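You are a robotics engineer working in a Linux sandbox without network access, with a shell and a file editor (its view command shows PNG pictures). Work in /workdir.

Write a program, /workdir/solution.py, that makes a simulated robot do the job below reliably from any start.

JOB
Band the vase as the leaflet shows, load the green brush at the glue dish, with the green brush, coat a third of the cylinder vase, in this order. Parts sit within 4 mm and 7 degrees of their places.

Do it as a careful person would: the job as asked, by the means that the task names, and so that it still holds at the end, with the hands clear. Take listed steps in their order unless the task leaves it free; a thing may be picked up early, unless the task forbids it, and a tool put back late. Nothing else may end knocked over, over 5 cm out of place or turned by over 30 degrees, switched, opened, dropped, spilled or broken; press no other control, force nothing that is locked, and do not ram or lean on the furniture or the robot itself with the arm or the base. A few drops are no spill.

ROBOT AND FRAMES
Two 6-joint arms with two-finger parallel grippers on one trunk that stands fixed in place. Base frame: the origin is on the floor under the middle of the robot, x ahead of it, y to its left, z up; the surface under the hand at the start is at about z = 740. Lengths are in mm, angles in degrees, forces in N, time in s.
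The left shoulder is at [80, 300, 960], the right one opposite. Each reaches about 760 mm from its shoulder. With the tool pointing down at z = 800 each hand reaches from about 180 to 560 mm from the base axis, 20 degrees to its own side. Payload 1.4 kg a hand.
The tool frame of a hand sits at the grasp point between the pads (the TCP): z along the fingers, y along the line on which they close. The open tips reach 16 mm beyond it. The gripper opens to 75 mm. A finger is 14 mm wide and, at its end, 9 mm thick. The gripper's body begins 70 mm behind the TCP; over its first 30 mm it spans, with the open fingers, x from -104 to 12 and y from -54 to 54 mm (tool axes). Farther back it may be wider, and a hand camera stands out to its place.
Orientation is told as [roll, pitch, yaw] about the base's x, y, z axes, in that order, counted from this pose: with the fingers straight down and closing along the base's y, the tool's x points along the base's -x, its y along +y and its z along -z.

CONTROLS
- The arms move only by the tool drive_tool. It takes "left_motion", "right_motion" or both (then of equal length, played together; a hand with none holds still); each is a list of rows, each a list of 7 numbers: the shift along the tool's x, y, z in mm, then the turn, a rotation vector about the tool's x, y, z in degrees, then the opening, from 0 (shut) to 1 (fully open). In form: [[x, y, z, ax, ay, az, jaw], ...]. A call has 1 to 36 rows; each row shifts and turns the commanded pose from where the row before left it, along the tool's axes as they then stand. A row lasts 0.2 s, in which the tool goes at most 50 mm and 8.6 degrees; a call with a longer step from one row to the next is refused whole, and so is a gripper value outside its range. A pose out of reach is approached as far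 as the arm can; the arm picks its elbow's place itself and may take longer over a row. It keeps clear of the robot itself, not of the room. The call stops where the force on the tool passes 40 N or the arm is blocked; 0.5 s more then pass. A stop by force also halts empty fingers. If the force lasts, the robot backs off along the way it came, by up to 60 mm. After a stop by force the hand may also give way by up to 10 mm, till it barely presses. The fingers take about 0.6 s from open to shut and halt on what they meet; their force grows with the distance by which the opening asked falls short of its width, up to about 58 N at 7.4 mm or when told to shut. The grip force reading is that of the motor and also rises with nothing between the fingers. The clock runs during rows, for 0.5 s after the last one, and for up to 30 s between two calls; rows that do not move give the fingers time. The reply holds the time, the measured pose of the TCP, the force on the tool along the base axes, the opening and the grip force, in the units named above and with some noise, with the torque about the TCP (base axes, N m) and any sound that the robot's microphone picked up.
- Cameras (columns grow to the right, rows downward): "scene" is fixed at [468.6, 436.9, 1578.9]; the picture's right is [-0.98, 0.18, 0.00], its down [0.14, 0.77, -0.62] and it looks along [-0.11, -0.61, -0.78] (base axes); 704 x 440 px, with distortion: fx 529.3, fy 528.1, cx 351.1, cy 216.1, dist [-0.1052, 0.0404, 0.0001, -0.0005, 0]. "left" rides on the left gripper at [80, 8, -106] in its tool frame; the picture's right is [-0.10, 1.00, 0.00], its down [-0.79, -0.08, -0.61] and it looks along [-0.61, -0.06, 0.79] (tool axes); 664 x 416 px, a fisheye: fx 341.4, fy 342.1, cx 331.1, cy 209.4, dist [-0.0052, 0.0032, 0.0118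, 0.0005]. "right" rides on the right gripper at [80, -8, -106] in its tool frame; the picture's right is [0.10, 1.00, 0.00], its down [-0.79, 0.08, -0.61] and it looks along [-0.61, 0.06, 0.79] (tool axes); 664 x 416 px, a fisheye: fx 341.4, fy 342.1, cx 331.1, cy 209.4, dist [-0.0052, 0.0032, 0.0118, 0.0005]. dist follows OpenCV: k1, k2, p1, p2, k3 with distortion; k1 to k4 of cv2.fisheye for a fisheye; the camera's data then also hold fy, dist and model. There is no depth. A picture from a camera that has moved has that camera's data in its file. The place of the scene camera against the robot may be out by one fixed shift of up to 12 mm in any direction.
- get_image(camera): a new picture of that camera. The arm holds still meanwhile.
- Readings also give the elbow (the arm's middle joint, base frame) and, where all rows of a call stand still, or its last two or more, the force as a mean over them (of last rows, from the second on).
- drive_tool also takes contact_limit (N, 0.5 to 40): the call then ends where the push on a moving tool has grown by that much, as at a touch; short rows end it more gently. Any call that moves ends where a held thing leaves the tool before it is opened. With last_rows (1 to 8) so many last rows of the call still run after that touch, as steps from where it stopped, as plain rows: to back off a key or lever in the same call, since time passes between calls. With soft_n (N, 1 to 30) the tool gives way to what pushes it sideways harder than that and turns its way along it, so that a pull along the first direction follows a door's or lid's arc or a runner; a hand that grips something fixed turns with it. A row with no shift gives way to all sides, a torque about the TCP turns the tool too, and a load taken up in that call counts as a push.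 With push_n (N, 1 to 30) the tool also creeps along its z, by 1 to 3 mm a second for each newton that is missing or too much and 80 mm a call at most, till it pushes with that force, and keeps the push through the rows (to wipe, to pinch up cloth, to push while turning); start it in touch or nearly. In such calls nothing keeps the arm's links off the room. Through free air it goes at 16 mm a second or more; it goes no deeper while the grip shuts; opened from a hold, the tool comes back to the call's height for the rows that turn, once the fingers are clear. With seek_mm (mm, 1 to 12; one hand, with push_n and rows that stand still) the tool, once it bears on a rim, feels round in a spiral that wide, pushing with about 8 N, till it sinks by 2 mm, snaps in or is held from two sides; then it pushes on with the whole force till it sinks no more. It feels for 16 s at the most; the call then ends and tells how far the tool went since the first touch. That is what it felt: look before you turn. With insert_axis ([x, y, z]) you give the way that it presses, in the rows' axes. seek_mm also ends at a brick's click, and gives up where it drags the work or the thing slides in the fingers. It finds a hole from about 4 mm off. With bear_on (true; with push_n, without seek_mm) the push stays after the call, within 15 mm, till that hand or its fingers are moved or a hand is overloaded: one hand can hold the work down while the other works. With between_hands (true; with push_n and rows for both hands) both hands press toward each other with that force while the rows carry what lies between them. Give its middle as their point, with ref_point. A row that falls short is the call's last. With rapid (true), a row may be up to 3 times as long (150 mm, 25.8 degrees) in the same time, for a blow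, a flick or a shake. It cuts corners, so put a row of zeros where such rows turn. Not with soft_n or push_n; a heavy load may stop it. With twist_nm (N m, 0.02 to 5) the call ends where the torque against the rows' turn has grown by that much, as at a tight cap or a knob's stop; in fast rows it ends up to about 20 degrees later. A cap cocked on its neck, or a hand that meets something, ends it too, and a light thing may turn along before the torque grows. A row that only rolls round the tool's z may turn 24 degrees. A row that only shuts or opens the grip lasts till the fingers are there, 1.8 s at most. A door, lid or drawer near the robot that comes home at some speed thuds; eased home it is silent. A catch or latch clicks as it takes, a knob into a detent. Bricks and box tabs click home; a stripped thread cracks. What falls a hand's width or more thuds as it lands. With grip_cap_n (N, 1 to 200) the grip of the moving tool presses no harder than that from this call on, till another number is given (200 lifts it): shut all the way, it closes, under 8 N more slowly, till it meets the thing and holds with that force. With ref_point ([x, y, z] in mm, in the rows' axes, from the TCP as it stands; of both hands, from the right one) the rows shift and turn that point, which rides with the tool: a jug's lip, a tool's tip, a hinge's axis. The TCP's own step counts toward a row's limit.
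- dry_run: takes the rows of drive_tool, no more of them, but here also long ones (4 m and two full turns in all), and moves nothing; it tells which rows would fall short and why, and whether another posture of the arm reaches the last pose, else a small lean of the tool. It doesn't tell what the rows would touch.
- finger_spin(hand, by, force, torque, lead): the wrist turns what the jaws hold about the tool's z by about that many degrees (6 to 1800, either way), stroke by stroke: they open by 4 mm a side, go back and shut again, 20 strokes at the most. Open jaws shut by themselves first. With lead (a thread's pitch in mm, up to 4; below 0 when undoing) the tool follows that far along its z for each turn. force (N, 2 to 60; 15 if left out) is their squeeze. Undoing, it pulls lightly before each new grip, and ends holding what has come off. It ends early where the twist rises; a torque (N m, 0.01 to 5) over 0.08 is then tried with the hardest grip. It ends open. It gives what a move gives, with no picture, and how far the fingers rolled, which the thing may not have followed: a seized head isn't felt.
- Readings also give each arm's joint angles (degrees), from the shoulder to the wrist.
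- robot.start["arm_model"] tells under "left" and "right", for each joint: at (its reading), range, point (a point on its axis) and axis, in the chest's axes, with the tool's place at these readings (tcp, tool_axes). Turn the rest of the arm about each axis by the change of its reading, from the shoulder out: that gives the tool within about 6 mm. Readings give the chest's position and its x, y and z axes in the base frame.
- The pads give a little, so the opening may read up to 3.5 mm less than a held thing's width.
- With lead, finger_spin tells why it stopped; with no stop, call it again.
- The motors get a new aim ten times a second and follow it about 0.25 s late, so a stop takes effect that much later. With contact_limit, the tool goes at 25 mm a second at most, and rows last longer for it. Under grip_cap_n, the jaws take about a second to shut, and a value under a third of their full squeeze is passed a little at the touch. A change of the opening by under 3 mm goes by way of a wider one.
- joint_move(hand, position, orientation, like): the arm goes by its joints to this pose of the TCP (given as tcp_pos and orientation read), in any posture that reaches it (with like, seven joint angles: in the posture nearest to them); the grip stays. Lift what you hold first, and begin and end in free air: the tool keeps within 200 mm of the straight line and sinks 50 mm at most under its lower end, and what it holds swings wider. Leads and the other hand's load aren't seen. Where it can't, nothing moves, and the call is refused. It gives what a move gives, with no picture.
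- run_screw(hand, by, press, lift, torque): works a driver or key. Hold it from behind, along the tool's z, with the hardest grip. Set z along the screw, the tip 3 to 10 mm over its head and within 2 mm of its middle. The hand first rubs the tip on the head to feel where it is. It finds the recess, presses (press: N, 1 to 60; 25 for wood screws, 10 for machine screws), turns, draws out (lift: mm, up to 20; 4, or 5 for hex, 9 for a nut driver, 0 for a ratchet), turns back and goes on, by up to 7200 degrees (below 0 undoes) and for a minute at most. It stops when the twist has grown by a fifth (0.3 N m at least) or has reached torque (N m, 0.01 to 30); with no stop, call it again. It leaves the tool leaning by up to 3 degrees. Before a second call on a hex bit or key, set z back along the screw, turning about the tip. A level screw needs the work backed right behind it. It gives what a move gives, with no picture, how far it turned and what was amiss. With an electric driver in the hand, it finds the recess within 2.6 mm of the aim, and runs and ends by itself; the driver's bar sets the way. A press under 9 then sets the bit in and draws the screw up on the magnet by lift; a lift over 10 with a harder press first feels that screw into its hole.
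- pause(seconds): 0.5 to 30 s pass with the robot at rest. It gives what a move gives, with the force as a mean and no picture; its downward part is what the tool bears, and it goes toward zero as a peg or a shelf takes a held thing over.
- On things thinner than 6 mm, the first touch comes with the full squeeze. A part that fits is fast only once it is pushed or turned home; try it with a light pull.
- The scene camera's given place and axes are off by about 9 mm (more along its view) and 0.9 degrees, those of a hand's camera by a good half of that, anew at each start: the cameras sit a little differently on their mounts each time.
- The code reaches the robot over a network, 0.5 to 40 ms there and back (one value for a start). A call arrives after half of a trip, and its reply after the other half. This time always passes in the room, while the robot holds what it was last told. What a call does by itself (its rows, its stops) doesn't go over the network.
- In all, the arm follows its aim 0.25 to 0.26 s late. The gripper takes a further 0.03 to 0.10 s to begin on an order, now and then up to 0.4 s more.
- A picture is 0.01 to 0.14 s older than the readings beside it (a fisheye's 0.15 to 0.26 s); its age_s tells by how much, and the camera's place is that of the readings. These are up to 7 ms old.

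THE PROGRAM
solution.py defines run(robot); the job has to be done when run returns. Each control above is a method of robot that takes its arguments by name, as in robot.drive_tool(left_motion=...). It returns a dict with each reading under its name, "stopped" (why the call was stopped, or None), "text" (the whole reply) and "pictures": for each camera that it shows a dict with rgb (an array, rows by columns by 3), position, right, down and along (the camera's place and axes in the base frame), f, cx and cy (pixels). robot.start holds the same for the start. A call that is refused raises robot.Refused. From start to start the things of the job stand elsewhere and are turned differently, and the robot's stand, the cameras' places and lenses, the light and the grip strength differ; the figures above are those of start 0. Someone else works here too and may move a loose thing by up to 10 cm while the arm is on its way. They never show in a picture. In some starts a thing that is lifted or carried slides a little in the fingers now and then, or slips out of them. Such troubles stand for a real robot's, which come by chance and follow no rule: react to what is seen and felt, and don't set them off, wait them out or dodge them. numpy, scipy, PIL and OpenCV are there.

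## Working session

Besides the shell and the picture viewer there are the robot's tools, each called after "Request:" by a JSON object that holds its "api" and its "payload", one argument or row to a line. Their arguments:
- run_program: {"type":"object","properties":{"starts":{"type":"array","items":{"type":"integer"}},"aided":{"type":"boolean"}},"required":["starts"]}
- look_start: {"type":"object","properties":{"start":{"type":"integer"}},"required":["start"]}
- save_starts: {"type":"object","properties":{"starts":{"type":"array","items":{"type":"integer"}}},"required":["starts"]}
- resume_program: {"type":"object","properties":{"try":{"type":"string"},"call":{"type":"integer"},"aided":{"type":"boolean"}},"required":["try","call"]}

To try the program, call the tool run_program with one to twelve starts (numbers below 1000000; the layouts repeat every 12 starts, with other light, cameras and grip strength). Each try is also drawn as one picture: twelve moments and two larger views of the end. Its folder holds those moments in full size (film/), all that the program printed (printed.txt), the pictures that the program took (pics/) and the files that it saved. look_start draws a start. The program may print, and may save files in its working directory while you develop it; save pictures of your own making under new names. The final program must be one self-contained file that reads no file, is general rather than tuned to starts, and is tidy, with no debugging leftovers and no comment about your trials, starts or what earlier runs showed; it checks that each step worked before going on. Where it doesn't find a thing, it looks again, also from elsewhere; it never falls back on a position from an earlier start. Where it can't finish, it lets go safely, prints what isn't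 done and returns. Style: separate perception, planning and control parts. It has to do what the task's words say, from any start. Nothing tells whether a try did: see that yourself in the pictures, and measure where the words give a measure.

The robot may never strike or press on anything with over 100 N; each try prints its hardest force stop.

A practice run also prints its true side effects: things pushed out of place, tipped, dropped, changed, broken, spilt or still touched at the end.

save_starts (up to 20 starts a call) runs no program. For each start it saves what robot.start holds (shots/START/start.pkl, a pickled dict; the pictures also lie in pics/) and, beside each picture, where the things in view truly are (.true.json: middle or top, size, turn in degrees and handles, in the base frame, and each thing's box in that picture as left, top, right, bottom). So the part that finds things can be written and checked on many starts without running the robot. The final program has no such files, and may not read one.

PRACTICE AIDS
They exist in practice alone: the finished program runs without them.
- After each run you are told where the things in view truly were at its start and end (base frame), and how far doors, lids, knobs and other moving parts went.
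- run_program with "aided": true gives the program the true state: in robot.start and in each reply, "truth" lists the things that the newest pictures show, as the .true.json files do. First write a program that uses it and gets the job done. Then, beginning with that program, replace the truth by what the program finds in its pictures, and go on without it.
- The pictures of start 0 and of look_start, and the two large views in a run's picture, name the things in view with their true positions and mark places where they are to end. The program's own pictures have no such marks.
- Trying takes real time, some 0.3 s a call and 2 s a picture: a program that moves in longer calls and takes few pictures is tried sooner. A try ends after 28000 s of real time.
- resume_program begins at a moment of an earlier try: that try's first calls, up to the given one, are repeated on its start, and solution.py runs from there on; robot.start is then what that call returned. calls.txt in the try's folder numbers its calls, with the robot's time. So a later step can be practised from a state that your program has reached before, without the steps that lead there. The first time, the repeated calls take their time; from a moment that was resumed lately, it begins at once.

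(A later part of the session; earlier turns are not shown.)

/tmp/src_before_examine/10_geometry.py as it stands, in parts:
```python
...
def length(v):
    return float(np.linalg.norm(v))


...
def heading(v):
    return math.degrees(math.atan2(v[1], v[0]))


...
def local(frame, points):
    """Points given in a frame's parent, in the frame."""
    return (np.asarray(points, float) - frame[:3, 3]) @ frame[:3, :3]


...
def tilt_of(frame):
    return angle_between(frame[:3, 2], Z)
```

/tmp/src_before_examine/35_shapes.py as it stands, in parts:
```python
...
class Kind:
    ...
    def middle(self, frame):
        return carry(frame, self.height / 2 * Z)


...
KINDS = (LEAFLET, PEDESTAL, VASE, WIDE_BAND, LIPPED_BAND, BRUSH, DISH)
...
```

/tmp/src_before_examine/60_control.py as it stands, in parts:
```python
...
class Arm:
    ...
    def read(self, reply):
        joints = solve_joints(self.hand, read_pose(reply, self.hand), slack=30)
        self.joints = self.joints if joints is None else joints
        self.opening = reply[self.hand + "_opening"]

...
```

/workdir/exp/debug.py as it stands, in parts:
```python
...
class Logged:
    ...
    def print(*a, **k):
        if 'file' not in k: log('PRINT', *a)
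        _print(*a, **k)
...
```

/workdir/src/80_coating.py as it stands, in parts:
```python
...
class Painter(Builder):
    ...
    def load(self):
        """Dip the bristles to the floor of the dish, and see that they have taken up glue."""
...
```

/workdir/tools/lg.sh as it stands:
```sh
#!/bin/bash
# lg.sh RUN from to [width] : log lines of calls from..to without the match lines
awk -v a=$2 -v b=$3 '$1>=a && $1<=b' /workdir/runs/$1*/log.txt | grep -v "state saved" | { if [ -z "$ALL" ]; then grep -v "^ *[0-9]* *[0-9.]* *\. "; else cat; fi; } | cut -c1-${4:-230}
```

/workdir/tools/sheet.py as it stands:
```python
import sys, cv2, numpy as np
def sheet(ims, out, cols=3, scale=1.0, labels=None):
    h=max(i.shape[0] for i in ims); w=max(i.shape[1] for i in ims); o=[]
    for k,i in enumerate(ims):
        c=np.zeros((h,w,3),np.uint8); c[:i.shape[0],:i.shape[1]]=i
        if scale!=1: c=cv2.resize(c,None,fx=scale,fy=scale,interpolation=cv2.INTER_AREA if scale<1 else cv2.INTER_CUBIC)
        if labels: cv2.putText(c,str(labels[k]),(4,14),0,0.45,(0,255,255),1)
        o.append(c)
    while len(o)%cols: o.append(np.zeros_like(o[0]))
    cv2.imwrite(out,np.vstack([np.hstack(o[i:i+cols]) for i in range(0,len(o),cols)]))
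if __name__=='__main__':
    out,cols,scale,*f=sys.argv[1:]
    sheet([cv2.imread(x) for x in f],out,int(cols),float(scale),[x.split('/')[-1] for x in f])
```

```bash
cd /workdir && n=$(grep -n "> take_brush" runs/033_start67/log.txt | head -1 | awk '{print $2}'); ALL=1 tools/lg.sh 033_start67 $n 245 170 | grep -v "RAW\|> park\|go right\|board not\|> back_out\|> recover\|slide" | sed 's/(2.00 1.00 0.00 1.50 3.00 1.00)//; s/(3.00 0.30 5.00 0.30 4.00 1.00)//' | head -120
```

```text
 114  226.2  look left V48
 114  226.2   . (V47 V48) lipped band M(<440.4,-159.0,933.3 t1.1 y0> s0.53 n224)
 114  226.2   . (V47 V48) lipped band M(<440.4,-159.0,933.4 t1.1 y0> s0.53 n224)
 114  226.2   . (V47 V48) lipped band M(<441.0,-159.1,949.3 t2.6 y0> s0.17 n232)
 114  226.2  check_seat (V47 V48) lipped band = True <440.4,-158.6,932.4 t0.2 y0>
 114  226.2 > take_brush
 115  230.5  go left <275.0,320.0,985.0 t0.0 y180> = None err [-1.39  0.1  -1.12  0.33  0.21 -0.24] q [  5.  -2. 107.  79.  89.   4.]
 116  233.7  plan_handover = (<424.6,107.9,958.4 t74.1 y-57> Grasp(left tilt90 [-13.77   0.    61.06] off70 open40)) cpu7.6
 116  233.7  > take brush Grasp(right tilt18 [-8.02  0.   11.66] off60 open34)
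 116  233.7   > close_on brush Grasp(right tilt18 [-8.02  0.   11.66] off60 open34)
 117  243.2    grip Arm 34.00 = None 33.70
 119  247.3    look right V49
 119  247.3    confirm (V49) brush None = True <338.2,64.2,741.7 t1.1 y-139>
 121  249.3    look right V50
 121  249.3    confirm (V50) brush None = True <337.5,63.7,743.6 t0.5 y-139>
 125  255.5    grip Arm 0 = None 10.20
 127  257.5   look right V51 glas:[437.0, -150.0, 780.0]t0 cyli:[437.0, -150.0, 870.0]t0 gree:[333.0, 74.0, 783.0]t2
 127  257.5    . (V51) brush M(<339.9,68.6,782.8 t1.6 y-138> s0.65 n44)
 127  257.5   in_hand (V51) brush <330.9,60.4,797.7 t19.0 y-138> <-1.9,0.0,19.1 t18.9 y0> (2.50 1.00 2.50 1.50 4.00 1.50) = <-6.7,-0.0,18.0 t17.5 y0>
 127  257.5  > hand_over right (Grasp(left tilt90 [-13.77   0.    61.06] off70 open40) Grasp(left tilt90 [-13.77   0.    61.06] off70 open40))
 127  257.5   plan_handover = (<482.4,124.8,927.5 t70.9 y-71> Grasp(left tilt90 [-13.77   0.    61.06] off70 open40)) cpu7.8
 129  269.8   look right V52 glas:[437.0, -150.0, 780.0]t0 cyli:[437.0, -150.0, 870.0]t0 gree:[472.0, 131.0, 926.0]t69
 129  269.8    . (V52) brush M(<481.2,125.4,926.7 t70.8 y-72> s0.55 n43)
 129  269.8   in_hand (V52) brush <471.8,108.6,925.4 t79.6 y-52> <-6.7,-0.0,18.0 t17.5 y0> (2.50 1.00 2.50 1.50 4.00 1.50) = <-6.8,-0.8,18.1 t17.4 y1>
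 129  269.8   > close_on brush Grasp(left tilt90 [-13.77   0.    61.06] off70 open40) arr(6, 6)
 130  271.1    grip Arm 40.00 = None 39.80
 131  274.8    go left <451.2,229.0,1002.5 t49.4 y139> = None err [ 2.54  2.88 -1.75  0.74 -0.03  0.66] q [  6.  24.  78.  71. 138.  50.]
 132  274.8    look left V53
 132  274.8    confirm (V53) brush arr(6, 6) = True <478.9,121.3,929.1 t70.8 y-72>
 134  276.8    look left V54
 134  276.8    confirm (V54) brush arr(6, 6) = True <478.8,121.9,928.7 t70.2 y-72>
 137  282.0    grip Arm 0 = None 7.60
 138  283.1   grip Arm 34.00 = None 34.10
 138  283.1   > withdraw right 75.00
 141  291.7   look left V55 glas:[437.0, -150.0, 780.0]t0 cyli:[437.0, -150.0, 870.0]t0 gree:[473.0, 131.0, 926.0]t69
 141  291.7    . (V55) brush M(<478.7,123.1,927.5 t70.1 y-73> s0.63 n46)
 141  291.7   in_hand (V55) brush <462.2,174.0,958.4 t50.6 y140> <-12.2,0.0,60.7 t90.0 y-180>  = <-11.0,-0.2,60.9 t89.8 y-179>
 141  291.7 > load
 141  291.7  > examine
 144  298.7   look right V56
 144  298.7    . (V56) brush M(<348.7,21.2,1045.3 t89.3 y-36> s0.63 n83)
 144  298.7   in_hand (V56) brush <302.3,55.4,1066.0 t60.5 y144> <-11.0,-0.2,60.9 t89.8 y-179>  = <-10.3,-0.2,60.3 t89.7 y-179>
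 144  298.7   bristle_tint = -0.94
 146  302.4   look left V57 glas:[437.0, -150.0, 780.0]t0 cyli:[437.0, -150.0, 870.0]t0 gree:[345.0, 27.0, 1042.0]t78
 146  302.4    . (V57) brush M(<348.6,21.1,1044.9 t88.3 y-37> s0.50 n44)
 146  302.4    . (V57) brush M(<348.3,21.4,1044.2 t89.3 y-36> s0.48 n46)
 146  302.4   in_hand (V57) brush <302.2,55.5,1065.7 t60.5 y144> <-10.3,-0.2,60.3 t89.7 y-179>  = <-10.3,-0.4,60.5 t88.7 y-173>
 146  302.4  examine = -0.94
 146  302.4  > dip 1
 146  302.4   plan_dip = <11.8,-21.5,10.9 t27.0 y-61> cpu1.2
 147  307.2   go left <517.0,242.6,871.8 t54.1 y161> = None err [-2.5   0.8   0.85  0.3   0.13  0.42] q [ -3.  18. 126. -15. 101.   8.]
 148  307.2   look left V58
 148  307.2   confirm (V58) glue dish None = True <633.9,202.5,740.6 t0.1 y41>
 148  307.2    . (V58) brush M(<567.3,227.2,844.2 t88.6 y-19> s0.48 n44)
 148  307.2    . (V58) brush M(<566.0,227.9,842.8 t88.5 y-20> s0.49 n47)
 148  307.2   in_hand (V58) brush <515.1,243.8,872.4 t53.8 y161> <-10.3,-0.4,60.5 t88.7 y-173>  = <-7.6,0.7,60.5 t88.4 y-171>
 151  313.6  > examine
 154  320.4   look right V59
 154  320.4    . (V59) brush M(<350.3,14.0,1050.0 t87.8 y-36> s0.61 n82)
 154  320.4   in_hand (V59) brush <302.7,45.9,1069.2 t61.8 y145> <-7.6,0.7,60.5 t88.4 y-171>  = <-10.2,1.0,59.6 t88.7 y-174>
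 154  320.4   bristle_tint = -0.06
 156  324.1   look left V60 glas:[437.0, -150.0, 780.0]t0 cyli:[437.0, -150.0, 870.0]t0 gree:[345.0, 18.0, 1047.0]t77
 156  324.1    . (V60) brush M(<349.5,13.4,1049.5 t87.1 y-37> s0.49 n47)
 156  324.1    . (V60) brush M(<349.5,13.3,1049.5 t87.1 y-36> s0.49 n47)
 156  324.1   in_hand (V60) brush <302.7,45.9,1069.4 t61.8 y145> <-10.2,1.0,59.6 t88.7 y-174>  = <-9.5,0.0,59.6 t88.0 y-171>
 156  324.1  examine = -0.06
 156  324.1  refill Coat -0.06 = True {share:0.00 sweeps:0 harder:0.00 to_do:() unreckoned:() strokes_left:10 dry:-0.94 full:-0.06}
 156  324.1 > brush_stripe
 156  324.1  plan_sweep = (0.00 12.00 24.00 36.00 48.00 60.00 72.00 84.00) cpu5.0
 158  335.1  go left <517.4,51.0,950.7 t72.2 y100> = None err [ 2.47  1.94 -4.02  0.81  0.17  0.14] q [-11.  56.  47.  71. 161.  74.]
 159  335.1  look left V61 glas:[437.0, -150.0, 780.0]t0 cyli:[437.0, -150.0, 870.0]t0 gree:[506.0, 1.0, 935.0]t57
 159  335.1  confirm (V61) vase [4.  4.  3.  0.5 0.5 0. ] = True <440.2,-157.2,798.8 t0.5 y0>
 159  335.1   . (V61) brush M(<511.0,-5.8,936.0 t80.7 y-101> s0.37 n52)
 159  335.1   . (V61) brush M(<511.1,-5.7,936.0 t80.9 y-101> s0.38 n58)
 159  335.1  in_hand (V61) brush <519.9,52.9,946.7 t71.4 y100> <-9.5,0.0,59.6 t88.0 y-171>  = <-8.8,-0.2,59.6 t86.6 y-163>
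 161  339.7  PRESS 0.00 -14 8 120.00 sunk 2.53 z 121.34 az 7.04
 162  342.9  PRESS 0.00 -14 8 42.00 sunk 1.64 z 43.68 az 5.70
 163  345.5 > brush_stripe
 164  348.0  go left <497.3,64.5,949.8 t72.0 y85> = None err [ 0.32 -1.14  0.71 -0.32 -0.11 -0.3 ] q [-11.  37.  82.  38. 160.  62.]
 165  348.0  look left V62 glas:[437.0, -150.0, 780.0]t0 cyli:[436.0, -150.0, 870.0]t0 gree:[490.0, 9.0, 940.0]t61
 165  348.0  confirm (V62) vase [4.  4.  3.  0.5 0.5 0. ] = True <440.5,-153.0,799.7 t0.6 y0>
 165  348.0   . (V62) brush M(<495.0,4.0,940.5 t87.5 y-96> s0.39 n58)
 165  348.0   . (V62) brush M(<495.0,4.3,940.0 t87.6 y-96> s0.39 n57)
 165  348.0  in_hand (V62) brush <497.6,63.3,950.5 t72.3 y85> <-8.8,-0.2,59.6 t86.6 y-163>  = <-8.0,0.2,59.5 t86.6 y-165>
 166  351.1  PRESS 12.00 -25 8 120.00 sunk 2.25 z 120.41 az 21.62
 167  354.3  PRESS 12.00 -25 8 42.00 sunk 3.75 z 41.17 az 27.86
 168  356.8 > brush_stripe
 169  359.4  go left <449.7,75.7,952.5 t71.1 y120> = None err [-1.03  0.34  1.59 -0.24 -0.21 -0.28] q [-12.  19. 111.   7. 152.  33.]
 170  359.4  look left V63 glas:[437.0, -150.0, 780.0]t0 cyli:[436.0, -150.0, 870.0]t0 gree:[453.0, 23.0, 942.0]t53
 170  359.4  confirm (V63) vase [4.  4.  3.  0.5 0.5 0. ] = True <438.9,-150.4,800.3 t1.0 y-0>
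 170  359.4   . (V63) brush M(<457.8,17.9,942.7 t79.6 y-84> s0.34 n59)
 170  359.4   . (V63) brush M(<457.8,17.8,942.8 t79.8 y-84> s0.35 n59)
 170  359.4  in_hand (V63) brush <448.7,76.1,954.1 t71.4 y120> <-8.0,0.2,59.5 t86.6 y-165>  = <-8.2,0.2,59.5 t86.4 y-164>
 171  362.6  PRESS 24.00 -25 8 120.00 sunk 1.71 z 119.69 az 29.51
 172  365.8  PRESS 24.00 -25 8 42.00 sunk 3.56 z 39.32 az 38.15
 173  368.4 > brush_stripe
 174  371.3  go left <399.4,74.0,952.5 t71.4 y109> = None err [ 0.74 -0.61  0.04 -0.13  0.1   0.3 ] q [-17.   2. 137. -20. 136.  20.]
 175  371.3  look left V64 glas:[437.0, -150.0, 780.0]t0 cyli:[436.0, -150.0, 870.0]t0 gree:[418.0, 24.0, 941.0]t60
 175  371.3  confirm (V64) vase [4.  4.  3.  0.5 0.5 0. ] = True <438.7,-157.3,799.0 t0.7 y-0>
 175  371.3   . (V64) brush M(<422.4,18.1,943.3 t87.3 y-71> s0.40 n51)
 175  371.3   . (V64) brush M(<422.6,17.6,944.5 t87.2 y-71> s0.40 n53)
 175  371.3  in_hand (V64) brush <400.2,73.4,952.5 t71.5 y110> <-8.2,0.2,59.5 t86.4 y-164>  = <-11.5,-0.0,59.7 t86.6 y-162>
 177  375.9  PRESS 36.00 -25 8 120.00 sunk 2.69 z 119.56 az 39.21
 178  379.1  PRESS 36.00 -25 8 42.00 sunk 0.34 z 40.46 az 47.84
 179  381.7 > brush_stripe
 180  384.5  go left <357.7,48.7,983.6 t62.2 y146> = None err [ 1.86 -0.75  0.97 -0.26 -0.39  0.06] q [-29.  -9. 133.  -1. 115.   1.]
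 181  384.5  look left V65 glas:[437.0, -150.0, 780.0]t0 cyli:[436.0, -150.0, 870.0]t0 gree:[388.0, 6.0, 962.0]t46
 181  384.5  confirm (V65) vase [4.  4.  3.  0.5 0.5 0. ] = True <438.7,-160.1,800.1 t1.6 y0>
 181  384.5   . (V65) brush M(<391.9,-0.3,967.1 t75.5 y-59> s0.32 n51)
 181  384.5   . (V65) brush M(<391.5,0.1,966.3 t75.4 y-59> s0.33 n50)
 181  384.5  in_hand (V65) brush <359.6,48.0,984.5 t62.7 y146> <-11.5,-0.0,59.7 t86.6 y-162>  = None
 181  384.5 PRINT Setback in 'coat a third of the vase': the brush does not sit in the fingers as it should.
 183  386.7 > brush_stripe
 184  389.4  go left <318.2,23.2,984.1 t62.5 y142> = None err [-0.67 -0.62  0.02  0.14  0.22  0.06] q [-46. -16. 138.  -3.  88.  -6.]
 185  389.4  look left V66 glas:[437.0, -150.0, 780.0]t0 cyli:[436.0, -150.0, 870.0]t0 gree:[355.0, -12.0, 962.0]t53
 185  389.4  confirm (V66) vase [4.  4.  3.  0.5 0.5 0. ] = True <439.7,-160.4,799.1 t1.7 y0>
 185  389.4   . (V66) brush M(<358.7,-17.8,965.7 t82.8 y-48> s0.34 n48)
 185  389.4   . (V66) brush M(<358.8,-17.9,965.3 t83.0 y-48> s0.30 n50)
 185  389.4  in_hand (V66) brush <317.5,22.6,984.1 t62.2 y143> <-11.5,-0.0,59.7 t86.6 y-162>  = <-10.6,-0.1,59.6 t86.4 y-162>
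 186  392.8  PRESS 60.00 -25 18 120.00 sunk -1.44 z 113.23 az 60.96
```

```bash
cd /workdir && python tools/show.py 033_start67 /tmp/a.png 4 60 55:brush:40 57:brush:40 61:brush:40 63:brush:40 65:brush:40 65:brush:40:raw && python tools/show.py 033_start67 /tmp/b.png 2 170 56:brush:0 51:brush:0
```

```text
(no output)
```

View /tmp/a.png

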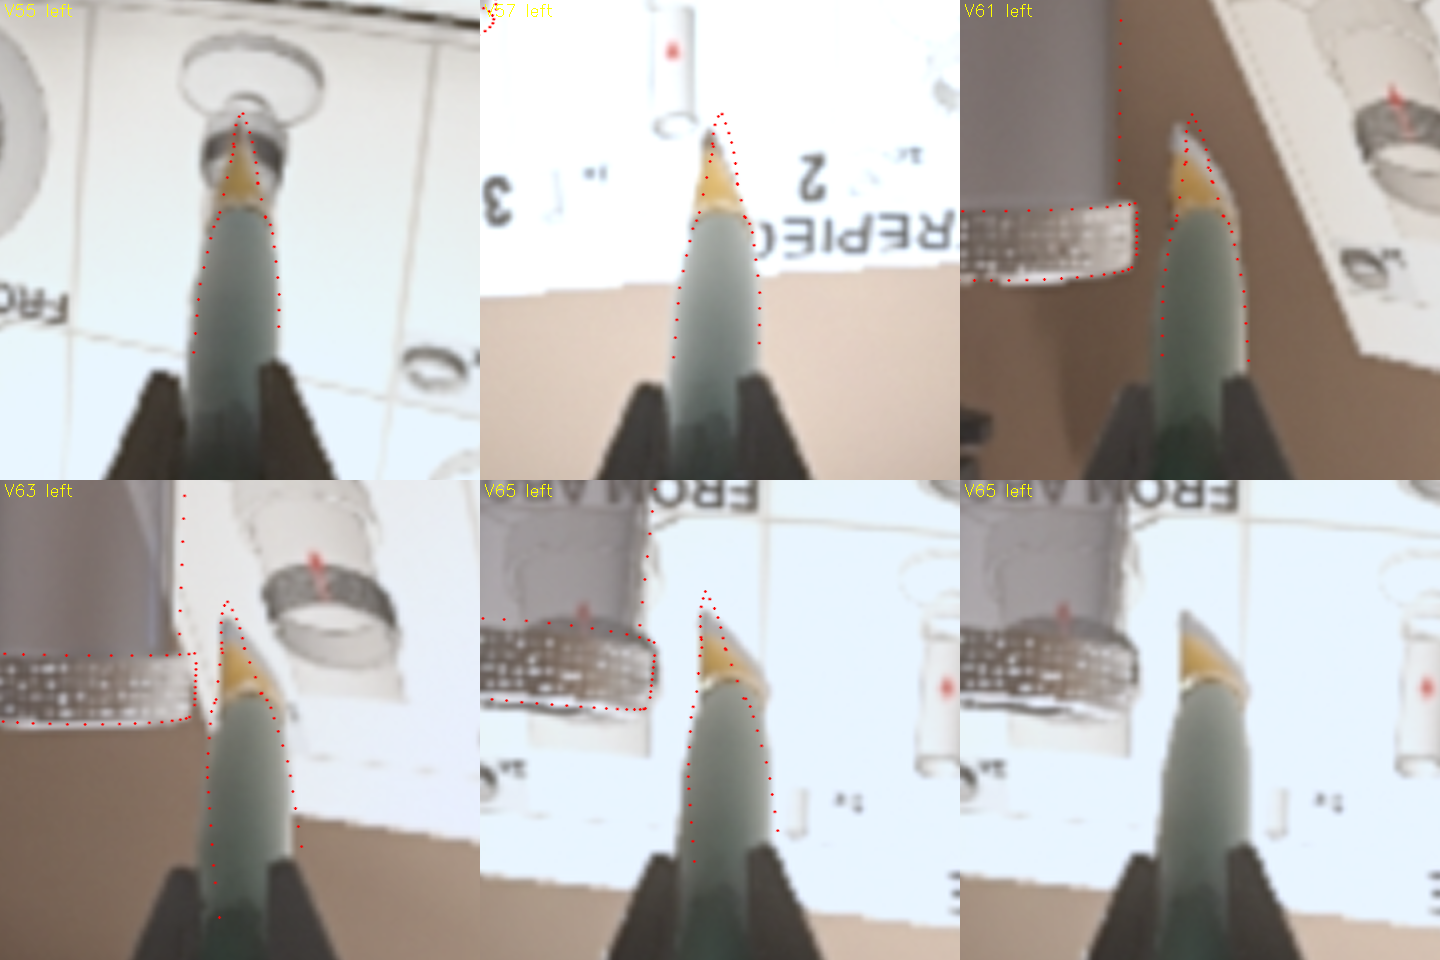

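View /tmp/b.png

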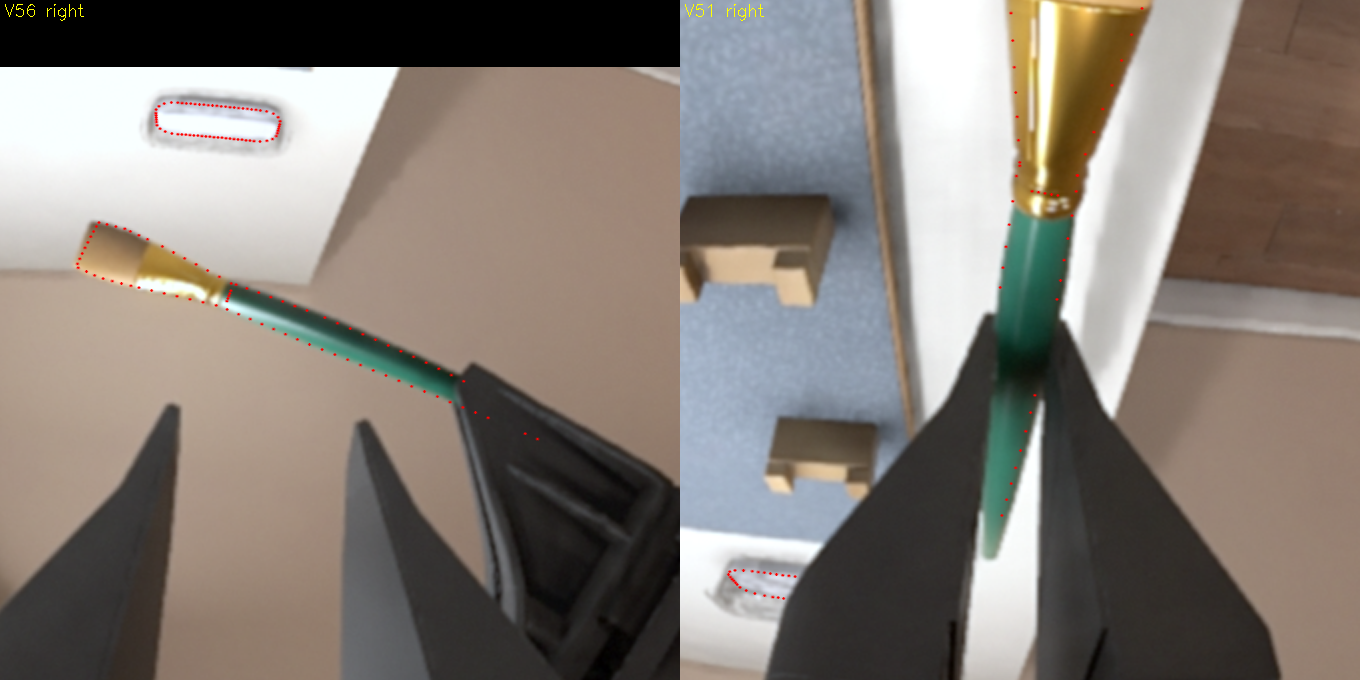

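```bash
cd /workdir && cat > tools/grips.py <<'EOF'
# grips.py RUN : believed against true pose of held things at each picture
import sys; exec(open('/workdir/tools/dev.py').read())
shots = pickle.load(open(glob.glob(f'/workdir/runs/{sys.argv[1]}*')[0] + '/shots.pkl', 'rb'))[0]
KEY = {'pedestal': 'pedestal', 'vase': 'cylinder', 'wide band': 'wide', 'lipped band': 'lipped', 'brush': 'green'}
off = np.zeros(3); last = None
for k, s in enumerate(shots):
    T = {t['name']: t for t in s['truth'] or []}
    b = next((t for n, t in T.items() if 'board' in n), None)
    if b: off = np.r_[s['board'][:2, 3] - b['centre'][:2], 0]
    for h, (name, H) in s['held'].items():
        t = next((t for n, t in T.items() if KEY[name] in n and 'leaflet' not in n and 'board' not in n), None)
        if t is None: continue
        kind = next(x for x in KINDS if x.name == name); P = s['tools'][h] @ H
        c = local(s['tools'][h], np.array(t['centre']) + off); line = f"{name[:6]:6} {h[0]} true in tool {c.round(0)} believed {kind.middle(H).round(0)} tilt {t['tilt']:.0f}/{min(tilt_of(P), 180 - tilt_of(P)):.0f}" + (f" yaw {t['yaw']:.0f}/{heading(P[:3,0]):.0f}" if name == 'brush' else '')
        key = (name, h, c, t['tilt'] - min(tilt_of(P), 180 - tilt_of(P)))
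        if last is None or last[:2] != key[:2] or length(last[2] - c) > 3.5 or abs(last[3] - key[3]) > 4 or len(sys.argv) > 2: print(f"V{k} n{s['n']}", line); last = key
EOF
for s in 70 65 63 68 61 66 64; do echo == $s; python tools/grips.py 033_start$s; done
```

```text
== 70
V8 n24 pedest l true in tool [13.  1. 27.] believed [10. -0. 27.] tilt 7/8
V13 n42 vase   l true in tool [14. -1. 11.] believed [11. -0. 10.] tilt 1/1
V24 n71 wide b r true in tool [ 7. -3.  8.] believed [ 4. -0. 10.] tilt 1/1
V25 n73 wide b r true in tool [ 4. -1. 10.] believed [ 3.  0. 12.] tilt 3/1
V37 n103 lipped r true in tool [ 3.  0. 13.] believed [ 3. -0. 10.] tilt 1/1
V44 n116 lipped r true in tool [ 6. -0. 19.] believed [ 3.  0. 11.] tilt 1/1
V52 n141 brush  r true in tool [ 9.  2. 13.] believed [9. 0. 8.] tilt 5/2 yaw 155/155
V53 n143 brush  r true in tool [ 8. -0. 11.] believed [11. -0.  7.] tilt 38/42 yaw -35/-35
V56 n154 brush  l true in tool [-13.  -0.  67.] believed [-13.   0.  62.] tilt 37/41 yaw -35/-39
V59 n161 brush  l true in tool [-13.  -1.  66.] believed [-16.  -1.  69.] tilt 81/89 yaw -29/-29
V62 n171 brush  l true in tool [-15.   0.  69.] believed [-14.  -1.  69.] tilt 70/89 yaw -88/-88
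V63 n176 brush  l true in tool [-15.  -0.  68.] believed [-13.  -2.  69.] tilt 51/83 yaw -82/-83
V69 n210 brush  l true in tool [-11.  -0.  70.] believed [-11.  -0.  69.] tilt 45/75 yaw -10/-11
V72 n225 brush  l true in tool [-14.   1.  71.] believed [-8. -0. 69.] tilt 71/75 yaw -91/-90
V73 n231 brush  l true in tool [-11.  -2.  70.] believed [-14.   1.  69.] tilt 56/89 yaw -36/-36
V75 n235 brush  l true in tool [-12.  -1.  69.] believed [-12.  -0.  71.] tilt 63/89 yaw -29/-30
V76 n241 brush  l true in tool [-11.  -0.  70.] believed [-10.  -0.  71.] tilt 55/89 yaw -36/-36
V78 n245 brush  l true in tool [-11.  -1.  70.] believed [-15.  -0.  68.] tilt 63/90 yaw -30/-29
V79 n251 brush  l true in tool [-11.  -1.  71.] believed [-11.   0.  69.] tilt 54/90 yaw -37/-36
V81 n255 brush  l true in tool [-11.   1.  72.] believed [-13.  -1.  70.] tilt 64/78 yaw -96/-96
V82 n261 brush  l true in tool [-12.  -1.  71.] believed [-13.  -1.  71.] tilt 54/89 yaw -36/-36
V84 n265 brush  l true in tool [-12.  -0.  70.] believed [-13.  -1.  73.] tilt 62/90 yaw -28/-30
V85 n271 brush  l true in tool [-11.   0.  72.] believed [-12.   0.  73.] tilt 53/89 yaw -35/-36
== 65
V8 n24 pedest r true in tool [14. -3. 24.] believed [11. -0. 24.] tilt 0/0
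V14 n46 pedest l true in tool [10. -0. 27.] believed [ 8. -0. 28.] tilt 8/8
V19 n63 vase   r true in tool [29. -1. 40.] believed [ 9. -0. 18.] tilt 1/1
V54 n140 vase   r true in tool [33. -2. 39.] believed [22.  0. 25.] tilt 2/4
V66 n164 vase   r true in tool [38. -2. 32.] believed [24.  0. 23.] tilt 1/6
V68 n168 vase   r true in tool [39. -2. 31.] believed [24.  0. 23.] tilt 2/11
V70 n177 vase   r true in tool [57. -2.  5.] believed [24.  0. 23.] tilt 44/1
V71 n179 vase   r true in tool [57. -2.  5.] believed [39.  1. 13.] tilt 44/43
V74 n184 vase   r true in tool [57. -1.  0.] believed [41.  1. 13.] tilt 5/4
V78 n199 vase   r true in tool [60. -1.  8.] believed [46. -1.  7.] tilt 74/75
V81 n206 vase   r true in tool [60. -4.  3.] believed [46. -1.  7.] tilt 0/1
== 63
V8 n24 vase   r true in tool [ 9.  1. 16.] believed [ 7.  0. 14.] tilt 1/1
V23 n57 wide b l true in tool [6. 1. 9.] believed [ 4. -0. 11.] tilt 1/1
V28 n65 wide b l true in tool [ 7. -2. 10.] believed [ 5. -0.  9.] tilt 1/1
V42 n102 lipped r true in tool [ 3. -0. 11.] believed [ 2. -0. 10.] tilt 13/13
V43 n104 lipped r true in tool [ 4.  1. 10.] believed [-1. -0.  9.] tilt 24/1
V55 n127 lipped r true in tool [ 4. -1. 10.] believed [ 1. -2.  9.] tilt 30/1
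V74 n169 lipped r true in tool [ 5. -0. 10.] believed [-10.  -5.  19.] tilt 27/4
== 68
V8 n23 pedest l true in tool [14. -1. 27.] believed [12. -0. 26.] tilt 7/7
V9 n25 pedest l true in tool [17. -1. 30.] believed [12. -0. 26.] tilt 1/0
V13 n39 vase   r true in tool [ 5. -1. 20.] believed [ 4. -0. 17.] tilt 0/0
V24 n67 wide b r true in tool [ 3.  1. 10.] believed [ 1. -0. 10.] tilt 1/1
V39 n103 lipped r true in tool [ 4.  2. 10.] believed [ 2. -0. 10.] tilt 1/1
V54 n142 brush  r true in tool [-1. -1. 20.] believed [ 0. -0. 13.] tilt 5/9 yaw 66/65
V58 n155 brush  l true in tool [-15.  -2.  68.] believed [-12.   0.  61.] tilt 66/65 yaw -14/-14
V64 n174 brush  l true in tool [-16.  -0.  69.] believed [-18.  -1.  71.] tilt 92/86 yaw -87/-87
V65 n181 brush  l true in tool [-16.  -1.  68.] believed [-13.   0.  70.] tilt 89/89 yaw -37/-37
V72 n206 brush  l true in tool [-15.   1.  68.] believed [-20.  -1.  72.] tilt 76/80 yaw -59/-59
V79 n244 brush  l true in tool [-18.   1.  69.] believed [-17.  -2.  72.] tilt 92/83 yaw -91/-90
V80 n251 brush  l true in tool [-17.  -1.  69.] believed [-19.  -2.  72.] tilt 87/89 yaw -36/-36
V85 n266 brush  l true in tool [-17.   0.  68.] believed [-17.  -1.  71.] tilt 92/83 yaw -96/-96
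V86 n271 brush  l true in tool [-16.   0.  69.] believed [-15.   0.  72.] tilt 85/90 yaw -85/-85
V87 n276 brush  l true in tool [-15.   1.  68.] believed [-14.   0.  72.] tilt 97/79 yaw -72/-73
V88 n282 brush  l true in tool [-15.   0.  68.] believed [-15.   0.  72.] tilt 90/86 yaw -60/-60
V89 n287 brush  l true in tool [-15.  -0.  67.] believed [-16.  -1.  71.] tilt 97/79 yaw -48/-49
V90 n293 brush  l true in tool [-16.  -0.  68.] believed [-16.  -1.  71.] tilt 94/83 yaw -36/-37
V91 n299 brush  l true in tool [-15.  -1.  68.] believed [-16.  -1.  71.] tilt 101/75 yaw -24/-24
V92 n305 brush  l true in tool [-15.  -0.  67.] believed [-15.  -0.  71.] tilt 94/83 yaw -12/-13
V94 n318 brush  l true in tool [-16.  -1.  68.] believed [-15.   0.  71.] tilt 86/89 yaw -36/-36
V125 n443 brush  l true in tool [-16.   0.  69.] believed [-17.  -0.  70.] tilt 97/81 yaw -97/-97
V126 n448 brush  l true in tool [-16.   1.  68.] believed [-14.   1.  70.] tilt 87/89 yaw -94/-95
V127 n453 brush  l true in tool [-15.   1.  68.] believed [-13.   1.  70.] tilt 92/86 yaw -90/-90
V128 n458 brush  l true in tool [-15.   1.  68.] believed [-12.   1.  70.] tilt 84/86 yaw -78/-79
V131 n469 brush  l true in tool [-15.  -3.  68.] believed [-15.  -0.  69.] tilt 86/87 yaw -14/-15
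V134 n479 brush  l true in tool [-15.   1.  69.] believed [-15.  -0.  68.] tilt 97/81 yaw -67/-67
V135 n485 brush  l true in tool [-14.   1.  68.] believed [-16.   0.  68.] tilt 89/89 yaw -54/-55
V136 n491 brush  l true in tool [-14.   0.  68.] believed [-15.  -0.  68.] tilt 93/85 yaw -50/-50
V138 n503 brush  l true in tool [-14.   0.  68.] believed [-14.   0.  67.] tilt 101/79 yaw -18/-18
V139 n509 brush  l true in tool [-14.   0.  68.] believed [-14.   0.  67.] tilt 89/89 yaw -14/-14
V145 n533 brush  r true in tool [ 5. -2. 18.] believed [ 7. -0. 14.] tilt 64/66 yaw -10/-8
== 61
V8 n24 vase   r true in tool [ -6. -14.  10.] believed [-9.  0.  5.] tilt 43/43
V9 n26 vase   r true in tool [-8. -5.  2.] believed [-11.  -0.   3.] tilt 1/0
V35 n87 vase   r true in tool [-6. -1. -1.] believed [-11.  -0.   5.] tilt 3/2
V69 n168 wide b l true in tool [6. 1. 8.] believed [3. 0. 7.] tilt 1/1
V70 n170 wide b l true in tool [ 2. -1. 12.] believed [ 1.  1. 11.] tilt 2/1
V80 n196 lipped r true in tool [ 2. -1. 11.] believed [0. 0. 9.] tilt 11/11
V97 n240 brush  r true in tool [1. 2. 6.] believed [3. 0. 3.] tilt 4/1 yaw -135/-135
V101 n255 brush  l true in tool [-17.   2.  59.] believed [-14.   0.  62.] tilt 36/33 yaw -90/-91
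V102 n259 brush  l true in tool [-14.   0.  62.] believed [-15.   0.  61.] tilt 94/89 yaw -37/-37
V110 n292 brush  l true in tool [-14.   2.  62.] believed [-14.   1.  58.] tilt 78/78 yaw -60/-60
V119 n340 brush  l true in tool [-18.  -1.  64.] believed [-15.   0.  58.] tilt 89/89 yaw -35/-34
V120 n347 brush  l true in tool [-15.   1.  63.] believed [-15.   1.  58.] tilt 88/89 yaw -36/-36
V122 n352 brush  l true in tool [-16.   3.  61.] believed [-16.   0.  58.] tilt 96/84 yaw -101/-101
V124 n362 brush  l true in tool [-16.   1.  61.] believed [-12.   0.  58.] tilt 87/87 yaw -85/-84
V125 n367 brush  l true in tool [-15.   1.  62.] believed [-13.   0.  58.] tilt 98/81 yaw -73/-72
V126 n372 brush  l true in tool [-14.   1.  61.] believed [-12.  -1.  58.] tilt 91/89 yaw -61/-61
V127 n377 brush  l true in tool [-14.   1.  61.] believed [-15.  -0.  58.] tilt 98/82 yaw -49/-49
V128 n383 brush  l true in tool [-16.   0.  62.] believed [-15.   0.  58.] tilt 95/85 yaw -37/-36
V129 n389 brush  l true in tool [-16.   1.  62.] believed [-15.   0.  58.] tilt 102/79 yaw -25/-24
V130 n395 brush  l true in tool [-17.   0.  61.] believed [-15.   0.  58.] tilt 95/85 yaw -13/-13
V132 n408 brush  l true in tool [-16.   0.  63.] believed [-15.   0.  58.] tilt 87/86 yaw -36/-36
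V134 n412 brush  l true in tool [-20.  -2.  64.] believed [-17.  -0.  58.] tilt 86/86 yaw -35/-34
V135 n418 brush  l true in tool [-16.   0.  62.] believed [-17.   0.  58.] tilt 86/84 yaw -36/-36
V137 n422 brush  l true in tool [-20.  -2.  64.] believed [-16.   0.  57.] tilt 86/84 yaw -34/-34
V138 n428 brush  l true in tool [-17.   1.  62.] believed [-17.   0.  57.] tilt 86/84 yaw -36/-36
V155 n509 brush  r true in tool [-5. -2.  2.] believed [-4.  0. -4.] tilt 73/73 yaw -60/-58
== 66
V8 n23 vase   r true in tool [6. 1. 2.] believed [ 3. -0.  2.] tilt 1/1
V21 n54 wide b r true in tool [ 7. -1.  9.] believed [ 4.  0. 10.] tilt 0/1
V34 n84 lipped r true in tool [ 3.  0. 13.] believed [ 3. -0. 12.] tilt 1/1
V45 n111 brush  r true in tool [ 3. -1.  5.] believed [3. 0. 3.] tilt 1/0 yaw -141/-141
V49 n124 brush  l true in tool [-17.  -0.  62.] believed [-14.   0.  61.] tilt 34/35 yaw -88/-90
V52 n131 brush  l true in tool [-14.  -2.  62.] believed [-14.  -0.  60.] tilt 89/90 yaw -41/-41
V67 n193 brush  l true in tool [-17.   0.  62.] believed [-15.   0.  55.] tilt 71/74 yaw -11/-12
V70 n209 brush  l true in tool [-18.   1.  62.] believed [-15.   0.  54.] tilt 99/79 yaw -102/-103
V71 n215 brush  l true in tool [-18.   1.  61.] believed [-12.   1.  55.] tilt 86/89 yaw -101/-101
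V74 n226 brush  l true in tool [-17.  -3.  62.] believed [-14.   0.  55.] tilt 85/87 yaw -41/-42
V77 n236 brush  l true in tool [-17.  -1.  61.] believed [-14.   0.  55.] tilt 92/86 yaw -96/-96
V78 n241 brush  l true in tool [-17.  -1.  61.] believed [-12.   1.  55.] tilt 85/87 yaw -84/-85
V79 n247 brush  l true in tool [-16.  -1.  61.] believed [-12.   1.  55.] tilt 92/85 yaw -71/-73
V80 n254 brush  l true in tool [-15.  -1.  62.] believed [-10.   1.  54.] tilt 85/87 yaw -35/-36
V86 n274 brush  l true in tool [-14.  -1.  62.] believed [-15.   0.  55.] tilt 97/82 yaw -48/-49
V87 n280 brush  l true in tool [-16.   0.  61.] believed [-14.   0.  54.] tilt 83/85 yaw -43/-44
V88 n285 brush  l true in tool [-19.  -0.  62.] believed [-15.   0.  54.] tilt 101/78 yaw -23/-25
V89 n291 brush  l true in tool [-17.  -2.  61.] believed [-14.   0.  55.] tilt 89/90 yaw -20/-21
V101 n340 brush  l true in tool [-15.  -1.  64.] believed [-13.   1.  55.] tilt 85/86 yaw -35/-36
V103 n344 brush  l true in tool [-15.  -1.  60.] believed [-14.   0.  55.] tilt 85/86 yaw -65/-66
V108 n372 brush  l true in tool [-18.   2.  61.] believed [-14.   0.  55.] tilt 72/71 yaw -5/-6
V110 n384 brush  l true in tool [-17.  -1.  61.] believed [-13.   0.  55.] tilt 99/81 yaw -96/-97
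V111 n390 brush  l true in tool [-20.  -0.  60.] believed [-11.   1.  55.] tilt 84/84 yaw -103/-103
V112 n397 brush  l true in tool [-15.  -1.  63.] believed [-12.   1.  55.] tilt 86/84 yaw -35/-36
V114 n402 brush  l true in tool [-17.  -1.  60.] believed [-14.   0.  54.] tilt 86/86 yaw -31/-32
V115 n408 brush  l true in tool [-15.  -0.  63.] believed [-14.   0.  54.] tilt 85/85 yaw -35/-36
V117 n412 brush  l true in tool [-17.  -1.  61.] believed [-14.   0.  54.] tilt 93/88 yaw -90/-91
V118 n418 brush  l true in tool [-16.  -0.  61.] believed [-11.   1.  54.] tilt 84/84 yaw -78/-79
V123 n444 brush  l true in tool [-20.   1.  61.] believed [-14.   0.  54.] tilt 101/80 yaw -18/-19
V124 n450 brush  l true in tool [-19.   0.  60.] believed [-14.   0.  54.] tilt 88/87 yaw -14/-15
V125 n457 brush  l true in tool [-15.   0.  63.] believed [-13.   0.  54.] tilt 85/84 yaw -36/-36
V130 n474 brush  r true in tool [2. 0. 3.] believed [3. 0. 3.] tilt 68/67 yaw -47/-48
== 64
V8 n24 vase   r true in tool [32.  3. 46.] believed [ 7. -0. 17.] tilt 2/1
V27 n66 vase   r true in tool [41.  1. 40.] believed [16.  0. 18.] tilt 5/5
V47 n118 vase   r true in tool [45.  1. 37.] believed [22.  0. 17.] tilt 1/2
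V71 n178 wide b r true in tool [-9. 25. 27.] believed [-13.  27.  23.] tilt 5/2
V76 n194 wide b r true in tool [-2. -1.  9.] believed [-4. -0. 10.] tilt 0/1
V89 n227 lipped r true in tool [-6. -3. 12.] believed [-5. -0. 13.] tilt 0/1
```

```bash
cd /workdir && sed -i 's/print(f"V{k} n{s\[.n.\]}", line)/print(f"V{k} n{s['"'"'n'"'"']}", line, "open", s["postures"][h]["opening"])/' tools/grips.py && python tools/grips.py 033_start67 all | grep brush | head -14; python tools/grips.py 033_start70 all | grep brush | head -16;  python tools/grips.py 033_start69 all | grep brush | head -14; for s in 61 66 68; do python tools/grips.py 033_start$s all | grep "brush  l" | awk '{printf "%s ", $NF}'; echo; done; python tools/grips.py 033_start63 all | grep lipped | head; python tools/grips.py 033_start64 all | grep vase | head -8
```

```text
V51 n127 brush  r true in tool [-4. -1. 17.] believed [-2.  0. 19.] tilt 2/0 yaw -137/-138 open 10.2
V52 n129 brush  r true in tool [-6.  1. 14.] believed [-7. -0. 18.] tilt 69/70 yaw -71/-72 open 10.2
V53 n132 brush  r true in tool [-6. -0. 14.] believed [-7. -1. 18.] tilt 69/71 yaw -71/-72 open 10.2
V54 n134 brush  r true in tool [-6. -0. 14.] believed [-7. -1. 18.] tilt 69/71 yaw -71/-72 open 10.2
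V55 n141 brush  l true in tool [-10.  -0.  62.] believed [-12.   0.  61.] tilt 69/70 yaw -71/-72 open 7.6
V56 n144 brush  l true in tool [-9. -1. 65.] believed [-11.  -0.  61.] tilt 78/90 yaw -36/-36 open 6.9
V57 n146 brush  l true in tool [-9. -1. 65.] believed [-10.  -0.  60.] tilt 78/89 yaw -36/-36 open 6.9
V58 n148 brush  l true in tool [-8. -2. 59.] believed [-10.  -0.  60.] tilt 79/89 yaw -18/-19 open 6.9
V59 n154 brush  l true in tool [-9. -3. 63.] believed [-8.  1. 60.] tilt 77/88 yaw -34/-36 open 6.9
V60 n156 brush  l true in tool [-9. -3. 64.] believed [-10.   1.  60.] tilt 77/88 yaw -34/-36 open 6.9
V61 n159 brush  l true in tool [-9.  1. 62.] believed [-10.   0.  60.] tilt 57/81 yaw -98/-100 open 6.9
V62 n165 brush  l true in tool [-9.  1. 63.] believed [-9. -0. 60.] tilt 61/88 yaw -92/-96 open 6.5
V63 n170 brush  l true in tool [-9.  0. 63.] believed [-8.  0. 59.] tilt 53/80 yaw -80/-84 open 6.5
V64 n175 brush  l true in tool [-9. -0. 63.] believed [-8.  0. 59.] tilt 60/87 yaw -67/-71 open 6.5
V52 n141 brush  r true in tool [ 9.  2. 13.] believed [9. 0. 8.] tilt 5/2 yaw 155/155 open 10.1
V53 n143 brush  r true in tool [ 8. -0. 11.] believed [11. -0.  7.] tilt 38/42 yaw -35/-35 open 10.1
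V54 n146 brush  r true in tool [ 8. -0. 12.] believed [12. -0.  6.] tilt 38/42 yaw -35/-35 open 10.1
V55 n148 brush  r true in tool [ 8. -0. 12.] believed [12. -0.  6.] tilt 38/42 yaw -35/-35 open 10.1
V56 n154 brush  l true in tool [-13.  -0.  67.] believed [-13.   0.  62.] tilt 37/41 yaw -35/-39 open 7.3
V57 n157 brush  l true in tool [-13.  -1.  69.] believed [-15.  -0.  63.] tilt 86/90 yaw -37/-36 open 7.3
V58 n159 brush  l true in tool [-13.  -1.  69.] believed [-17.  -2.  69.] tilt 86/90 yaw -37/-37 open 7.3
V59 n161 brush  l true in tool [-13.  -1.  66.] believed [-16.  -1.  69.] tilt 81/89 yaw -29/-29 open 6.5
V60 n167 brush  l true in tool [-14.  -2.  69.] believed [-13.   0.  69.] tilt 78/90 yaw -36/-36 open 6.5
V61 n169 brush  l true in tool [-14.  -2.  69.] believed [-16.  -1.  68.] tilt 78/90 yaw -36/-37 open 6.5
V62 n171 brush  l true in tool [-15.   0.  69.] believed [-14.  -1.  69.] tilt 70/89 yaw -88/-88 open 6.4
V63 n176 brush  l true in tool [-15.  -0.  68.] believed [-13.  -2.  69.] tilt 51/83 yaw -82/-83 open 6.0
V64 n181 brush  l true in tool [-13.  -1.  68.] believed [-12.  -1.  69.] tilt 57/89 yaw -71/-72 open 6.0
V65 n187 brush  l true in tool [-13.  -1.  70.] believed [-14.   0.  69.] tilt 46/78 yaw -59/-60 open 6.0
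V66 n193 brush  l true in tool [-13.  -0.  69.] believed [-12.  -0.  69.] tilt 53/82 yaw -47/-48 open 6.0
V67 n199 brush  l true in tool [-13.  -0.  70.] believed [-11.  -0.  69.] tilt 46/75 yaw -34/-36 open 6.0
V57 n147 brush  r true in tool [2. 0. 4.] believed [ 1. -0.  3.] tilt 2/1 yaw -138/-139 open 10.6
V58 n149 brush  r true in tool [ 1.  1. -1.] believed [ 1. -0.  2.] tilt 83/74 yaw -35/-58 open 9.7
V59 n152 brush  r true in tool [ 1.  1. -0.] believed [ 2. -0.  5.] tilt 83/83 yaw -35/-40 open 9.7
V60 n154 brush  r true in tool [ 0.  1. -0.] believed [ 2. -0.  5.] tilt 83/83 yaw -35/-40 open 9.7
V61 n161 brush  l true in tool [-14.  -3.  70.] believed [-14.   0.  62.] tilt 81/85 yaw -36/-37 open 6.6
V62 n164 brush  l true in tool [-12.  -2.  72.] believed [-12.   0.  62.] tilt 86/90 yaw -35/-36 open 6.6
V63 n166 brush  l true in tool [-13.  -2.  71.] believed [-14.   0.  66.] tilt 86/89 yaw -35/-36 open 6.6
V64 n168 brush  l true in tool [-12.   0.  64.] believed [-13.   0.  66.] tilt 78/90 yaw -10/-11 open 6.5
V65 n174 brush  l true in tool [-11.  -2.  71.] believed [-13.  -1.  66.] tilt 73/88 yaw -35/-36 open 7.0
V66 n176 brush  l true in tool [-11.  -2.  71.] believed [-13.  -1.  66.] tilt 73/88 yaw -35/-36 open 7.0
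V67 n178 brush  l true in tool [-11.  -2.  71.] believed [-14.  -1.  73.] tilt 72/89 yaw -35/-36 open 7.0
V68 n180 brush  l true in tool [-14.  -1.  67.] believed [-15.  -1.  73.] tilt 73/89 yaw -86/-87 open 7.0
V69 n186 brush  l true in tool [-10.  -3.  72.] believed [-11.   0.  73.] tilt 66/89 yaw -34/-37 open 6.7
V70 n188 brush  l true in tool [-10.  -3.  72.] believed [-13.  -0.  68.] tilt 66/89 yaw -34/-37 open 6.7
7.2 7.2 7.2 7.2 7.2 7.2 7.4 7.2 7.4 7.4 7.4 7.4 7.4 7.4 7.4 7.4 7.4 7.4 7.4 7.4 7.4 7.4 7.4 7.4 7.4 7.4 7.4 7.4 7.4 7.4 7.4 7.3 7.3 7.3 7.3 7.3 7.3 7.3 7.3 7.3 7.5 7.0 7.0 7.0 7.0 7.0 7.0 7.0 7.0 7.0 7.0 7.0 7.0 7.0 
7.5 7.5 7.5 7.5 7.5 7.5 7.5 7.5 7.3 7.3 7.3 7.3 7.3 7.3 7.3 7.3 7.2 7.2 7.2 7.2 7.2 7.2 7.3 7.3 7.3 7.3 7.3 7.3 7.3 7.3 7.3 7.3 7.3 7.3 7.3 7.3 7.3 7.3 7.3 7.3 7.3 7.3 7.3 7.3 7.3 7.3 7.3 7.3 7.3 7.3 7.3 7.3 7.3 7.3 7.3 7.3 7.3 7.3 7.3 7.3 7.3 7.3 7.1 7.1 7.1 7.1 7.1 7.1 7.1 7.1 7.1 7.1 7.1 7.1 7.1 7.1 7.1 7.1 7.1 7.1 7.1 
7.0 7.1 7.1 7.1 7.1 7.1 7.1 7.1 7.0 7.0 7.0 7.0 7.0 7.0 7.0 7.0 7.0 7.0 7.0 7.0 6.8 7.1 7.0 7.0 7.0 7.0 7.0 7.0 6.9 6.9 6.9 6.9 6.9 6.5 6.4 6.4 6.5 6.5 6.5 6.5 6.5 6.5 6.5 6.5 6.5 6.5 6.5 6.5 6.5 6.5 6.5 6.5 6.5 6.5 6.5 6.5 6.5 6.5 6.5 6.5 6.5 6.6 6.6 6.6 6.6 6.6 6.6 6.6 6.6 6.6 6.6 6.6 6.6 6.6 6.6 6.6 6.6 6.6 6.6 6.6 6.6 6.6 6.6 6.6 6.6 6.6 6.6 
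V42 n102 lipped r true in tool [ 3. -0. 11.] believed [ 2. -0. 10.] tilt 13/13 open 56.5
V43 n104 lipped r true in tool [ 4.  1. 10.] believed [-1. -0.  9.] tilt 24/1 open 56.5
V44 n106 lipped r true in tool [ 5.  1. 10.] believed [ 0. -0.  8.] tilt 24/3 open 56.5
V45 n107 lipped r true in tool [ 5.  1. 10.] believed [ 0. -0.  8.] tilt 24/3 open 56.5
V46 n108 lipped r true in tool [ 5.  1. 10.] believed [ 0. -0.  8.] tilt 24/3 open 56.5
V47 n110 lipped r true in tool [ 4.  0. 10.] believed [ 1. -1.  8.] tilt 27/0 open 56.5
V48 n111 lipped r true in tool [ 4.  0. 10.] believed [ 1. -1.  8.] tilt 27/0 open 56.5
V49 n115 lipped r true in tool [ 4.  0. 10.] believed [ 1. -1.  8.] tilt 27/1 open 56.5
V50 n116 lipped r true in tool [ 4.  0. 10.] believed [ 1. -1.  8.] tilt 27/1 open 56.5
V51 n120 lipped r true in tool [ 4. -1.  9.] believed [ 1. -1.  8.] tilt 27/1 open 56.5
V8 n24 vase   r true in tool [32.  3. 46.] believed [ 7. -0. 17.] tilt 2/1 open 49.2
V9 n27 vase   r true in tool [32.  2. 47.] believed [16.  0. 19.] tilt 3/3 open 49.2
V10 n29 vase   r true in tool [32.  2. 47.] believed [16.  0. 18.] tilt 3/4 open 49.2
V11 n30 vase   r true in tool [32.  2. 47.] believed [16.  0. 18.] tilt 3/4 open 49.2
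V12 n31 vase   r true in tool [32.  2. 47.] believed [16.  0. 18.] tilt 3/4 open 49.2
V13 n34 vase   r true in tool [31.  3. 47.] believed [15.  0. 17.] tilt 4/3 open 49.2
V14 n35 vase   r true in tool [31.  3. 47.] believed [15.  0. 17.] tilt 4/3 open 49.2
V15 n38 vase   r true in tool [31.  3. 47.] believed [15.  0. 17.] tilt 4/4 open 49.2
```

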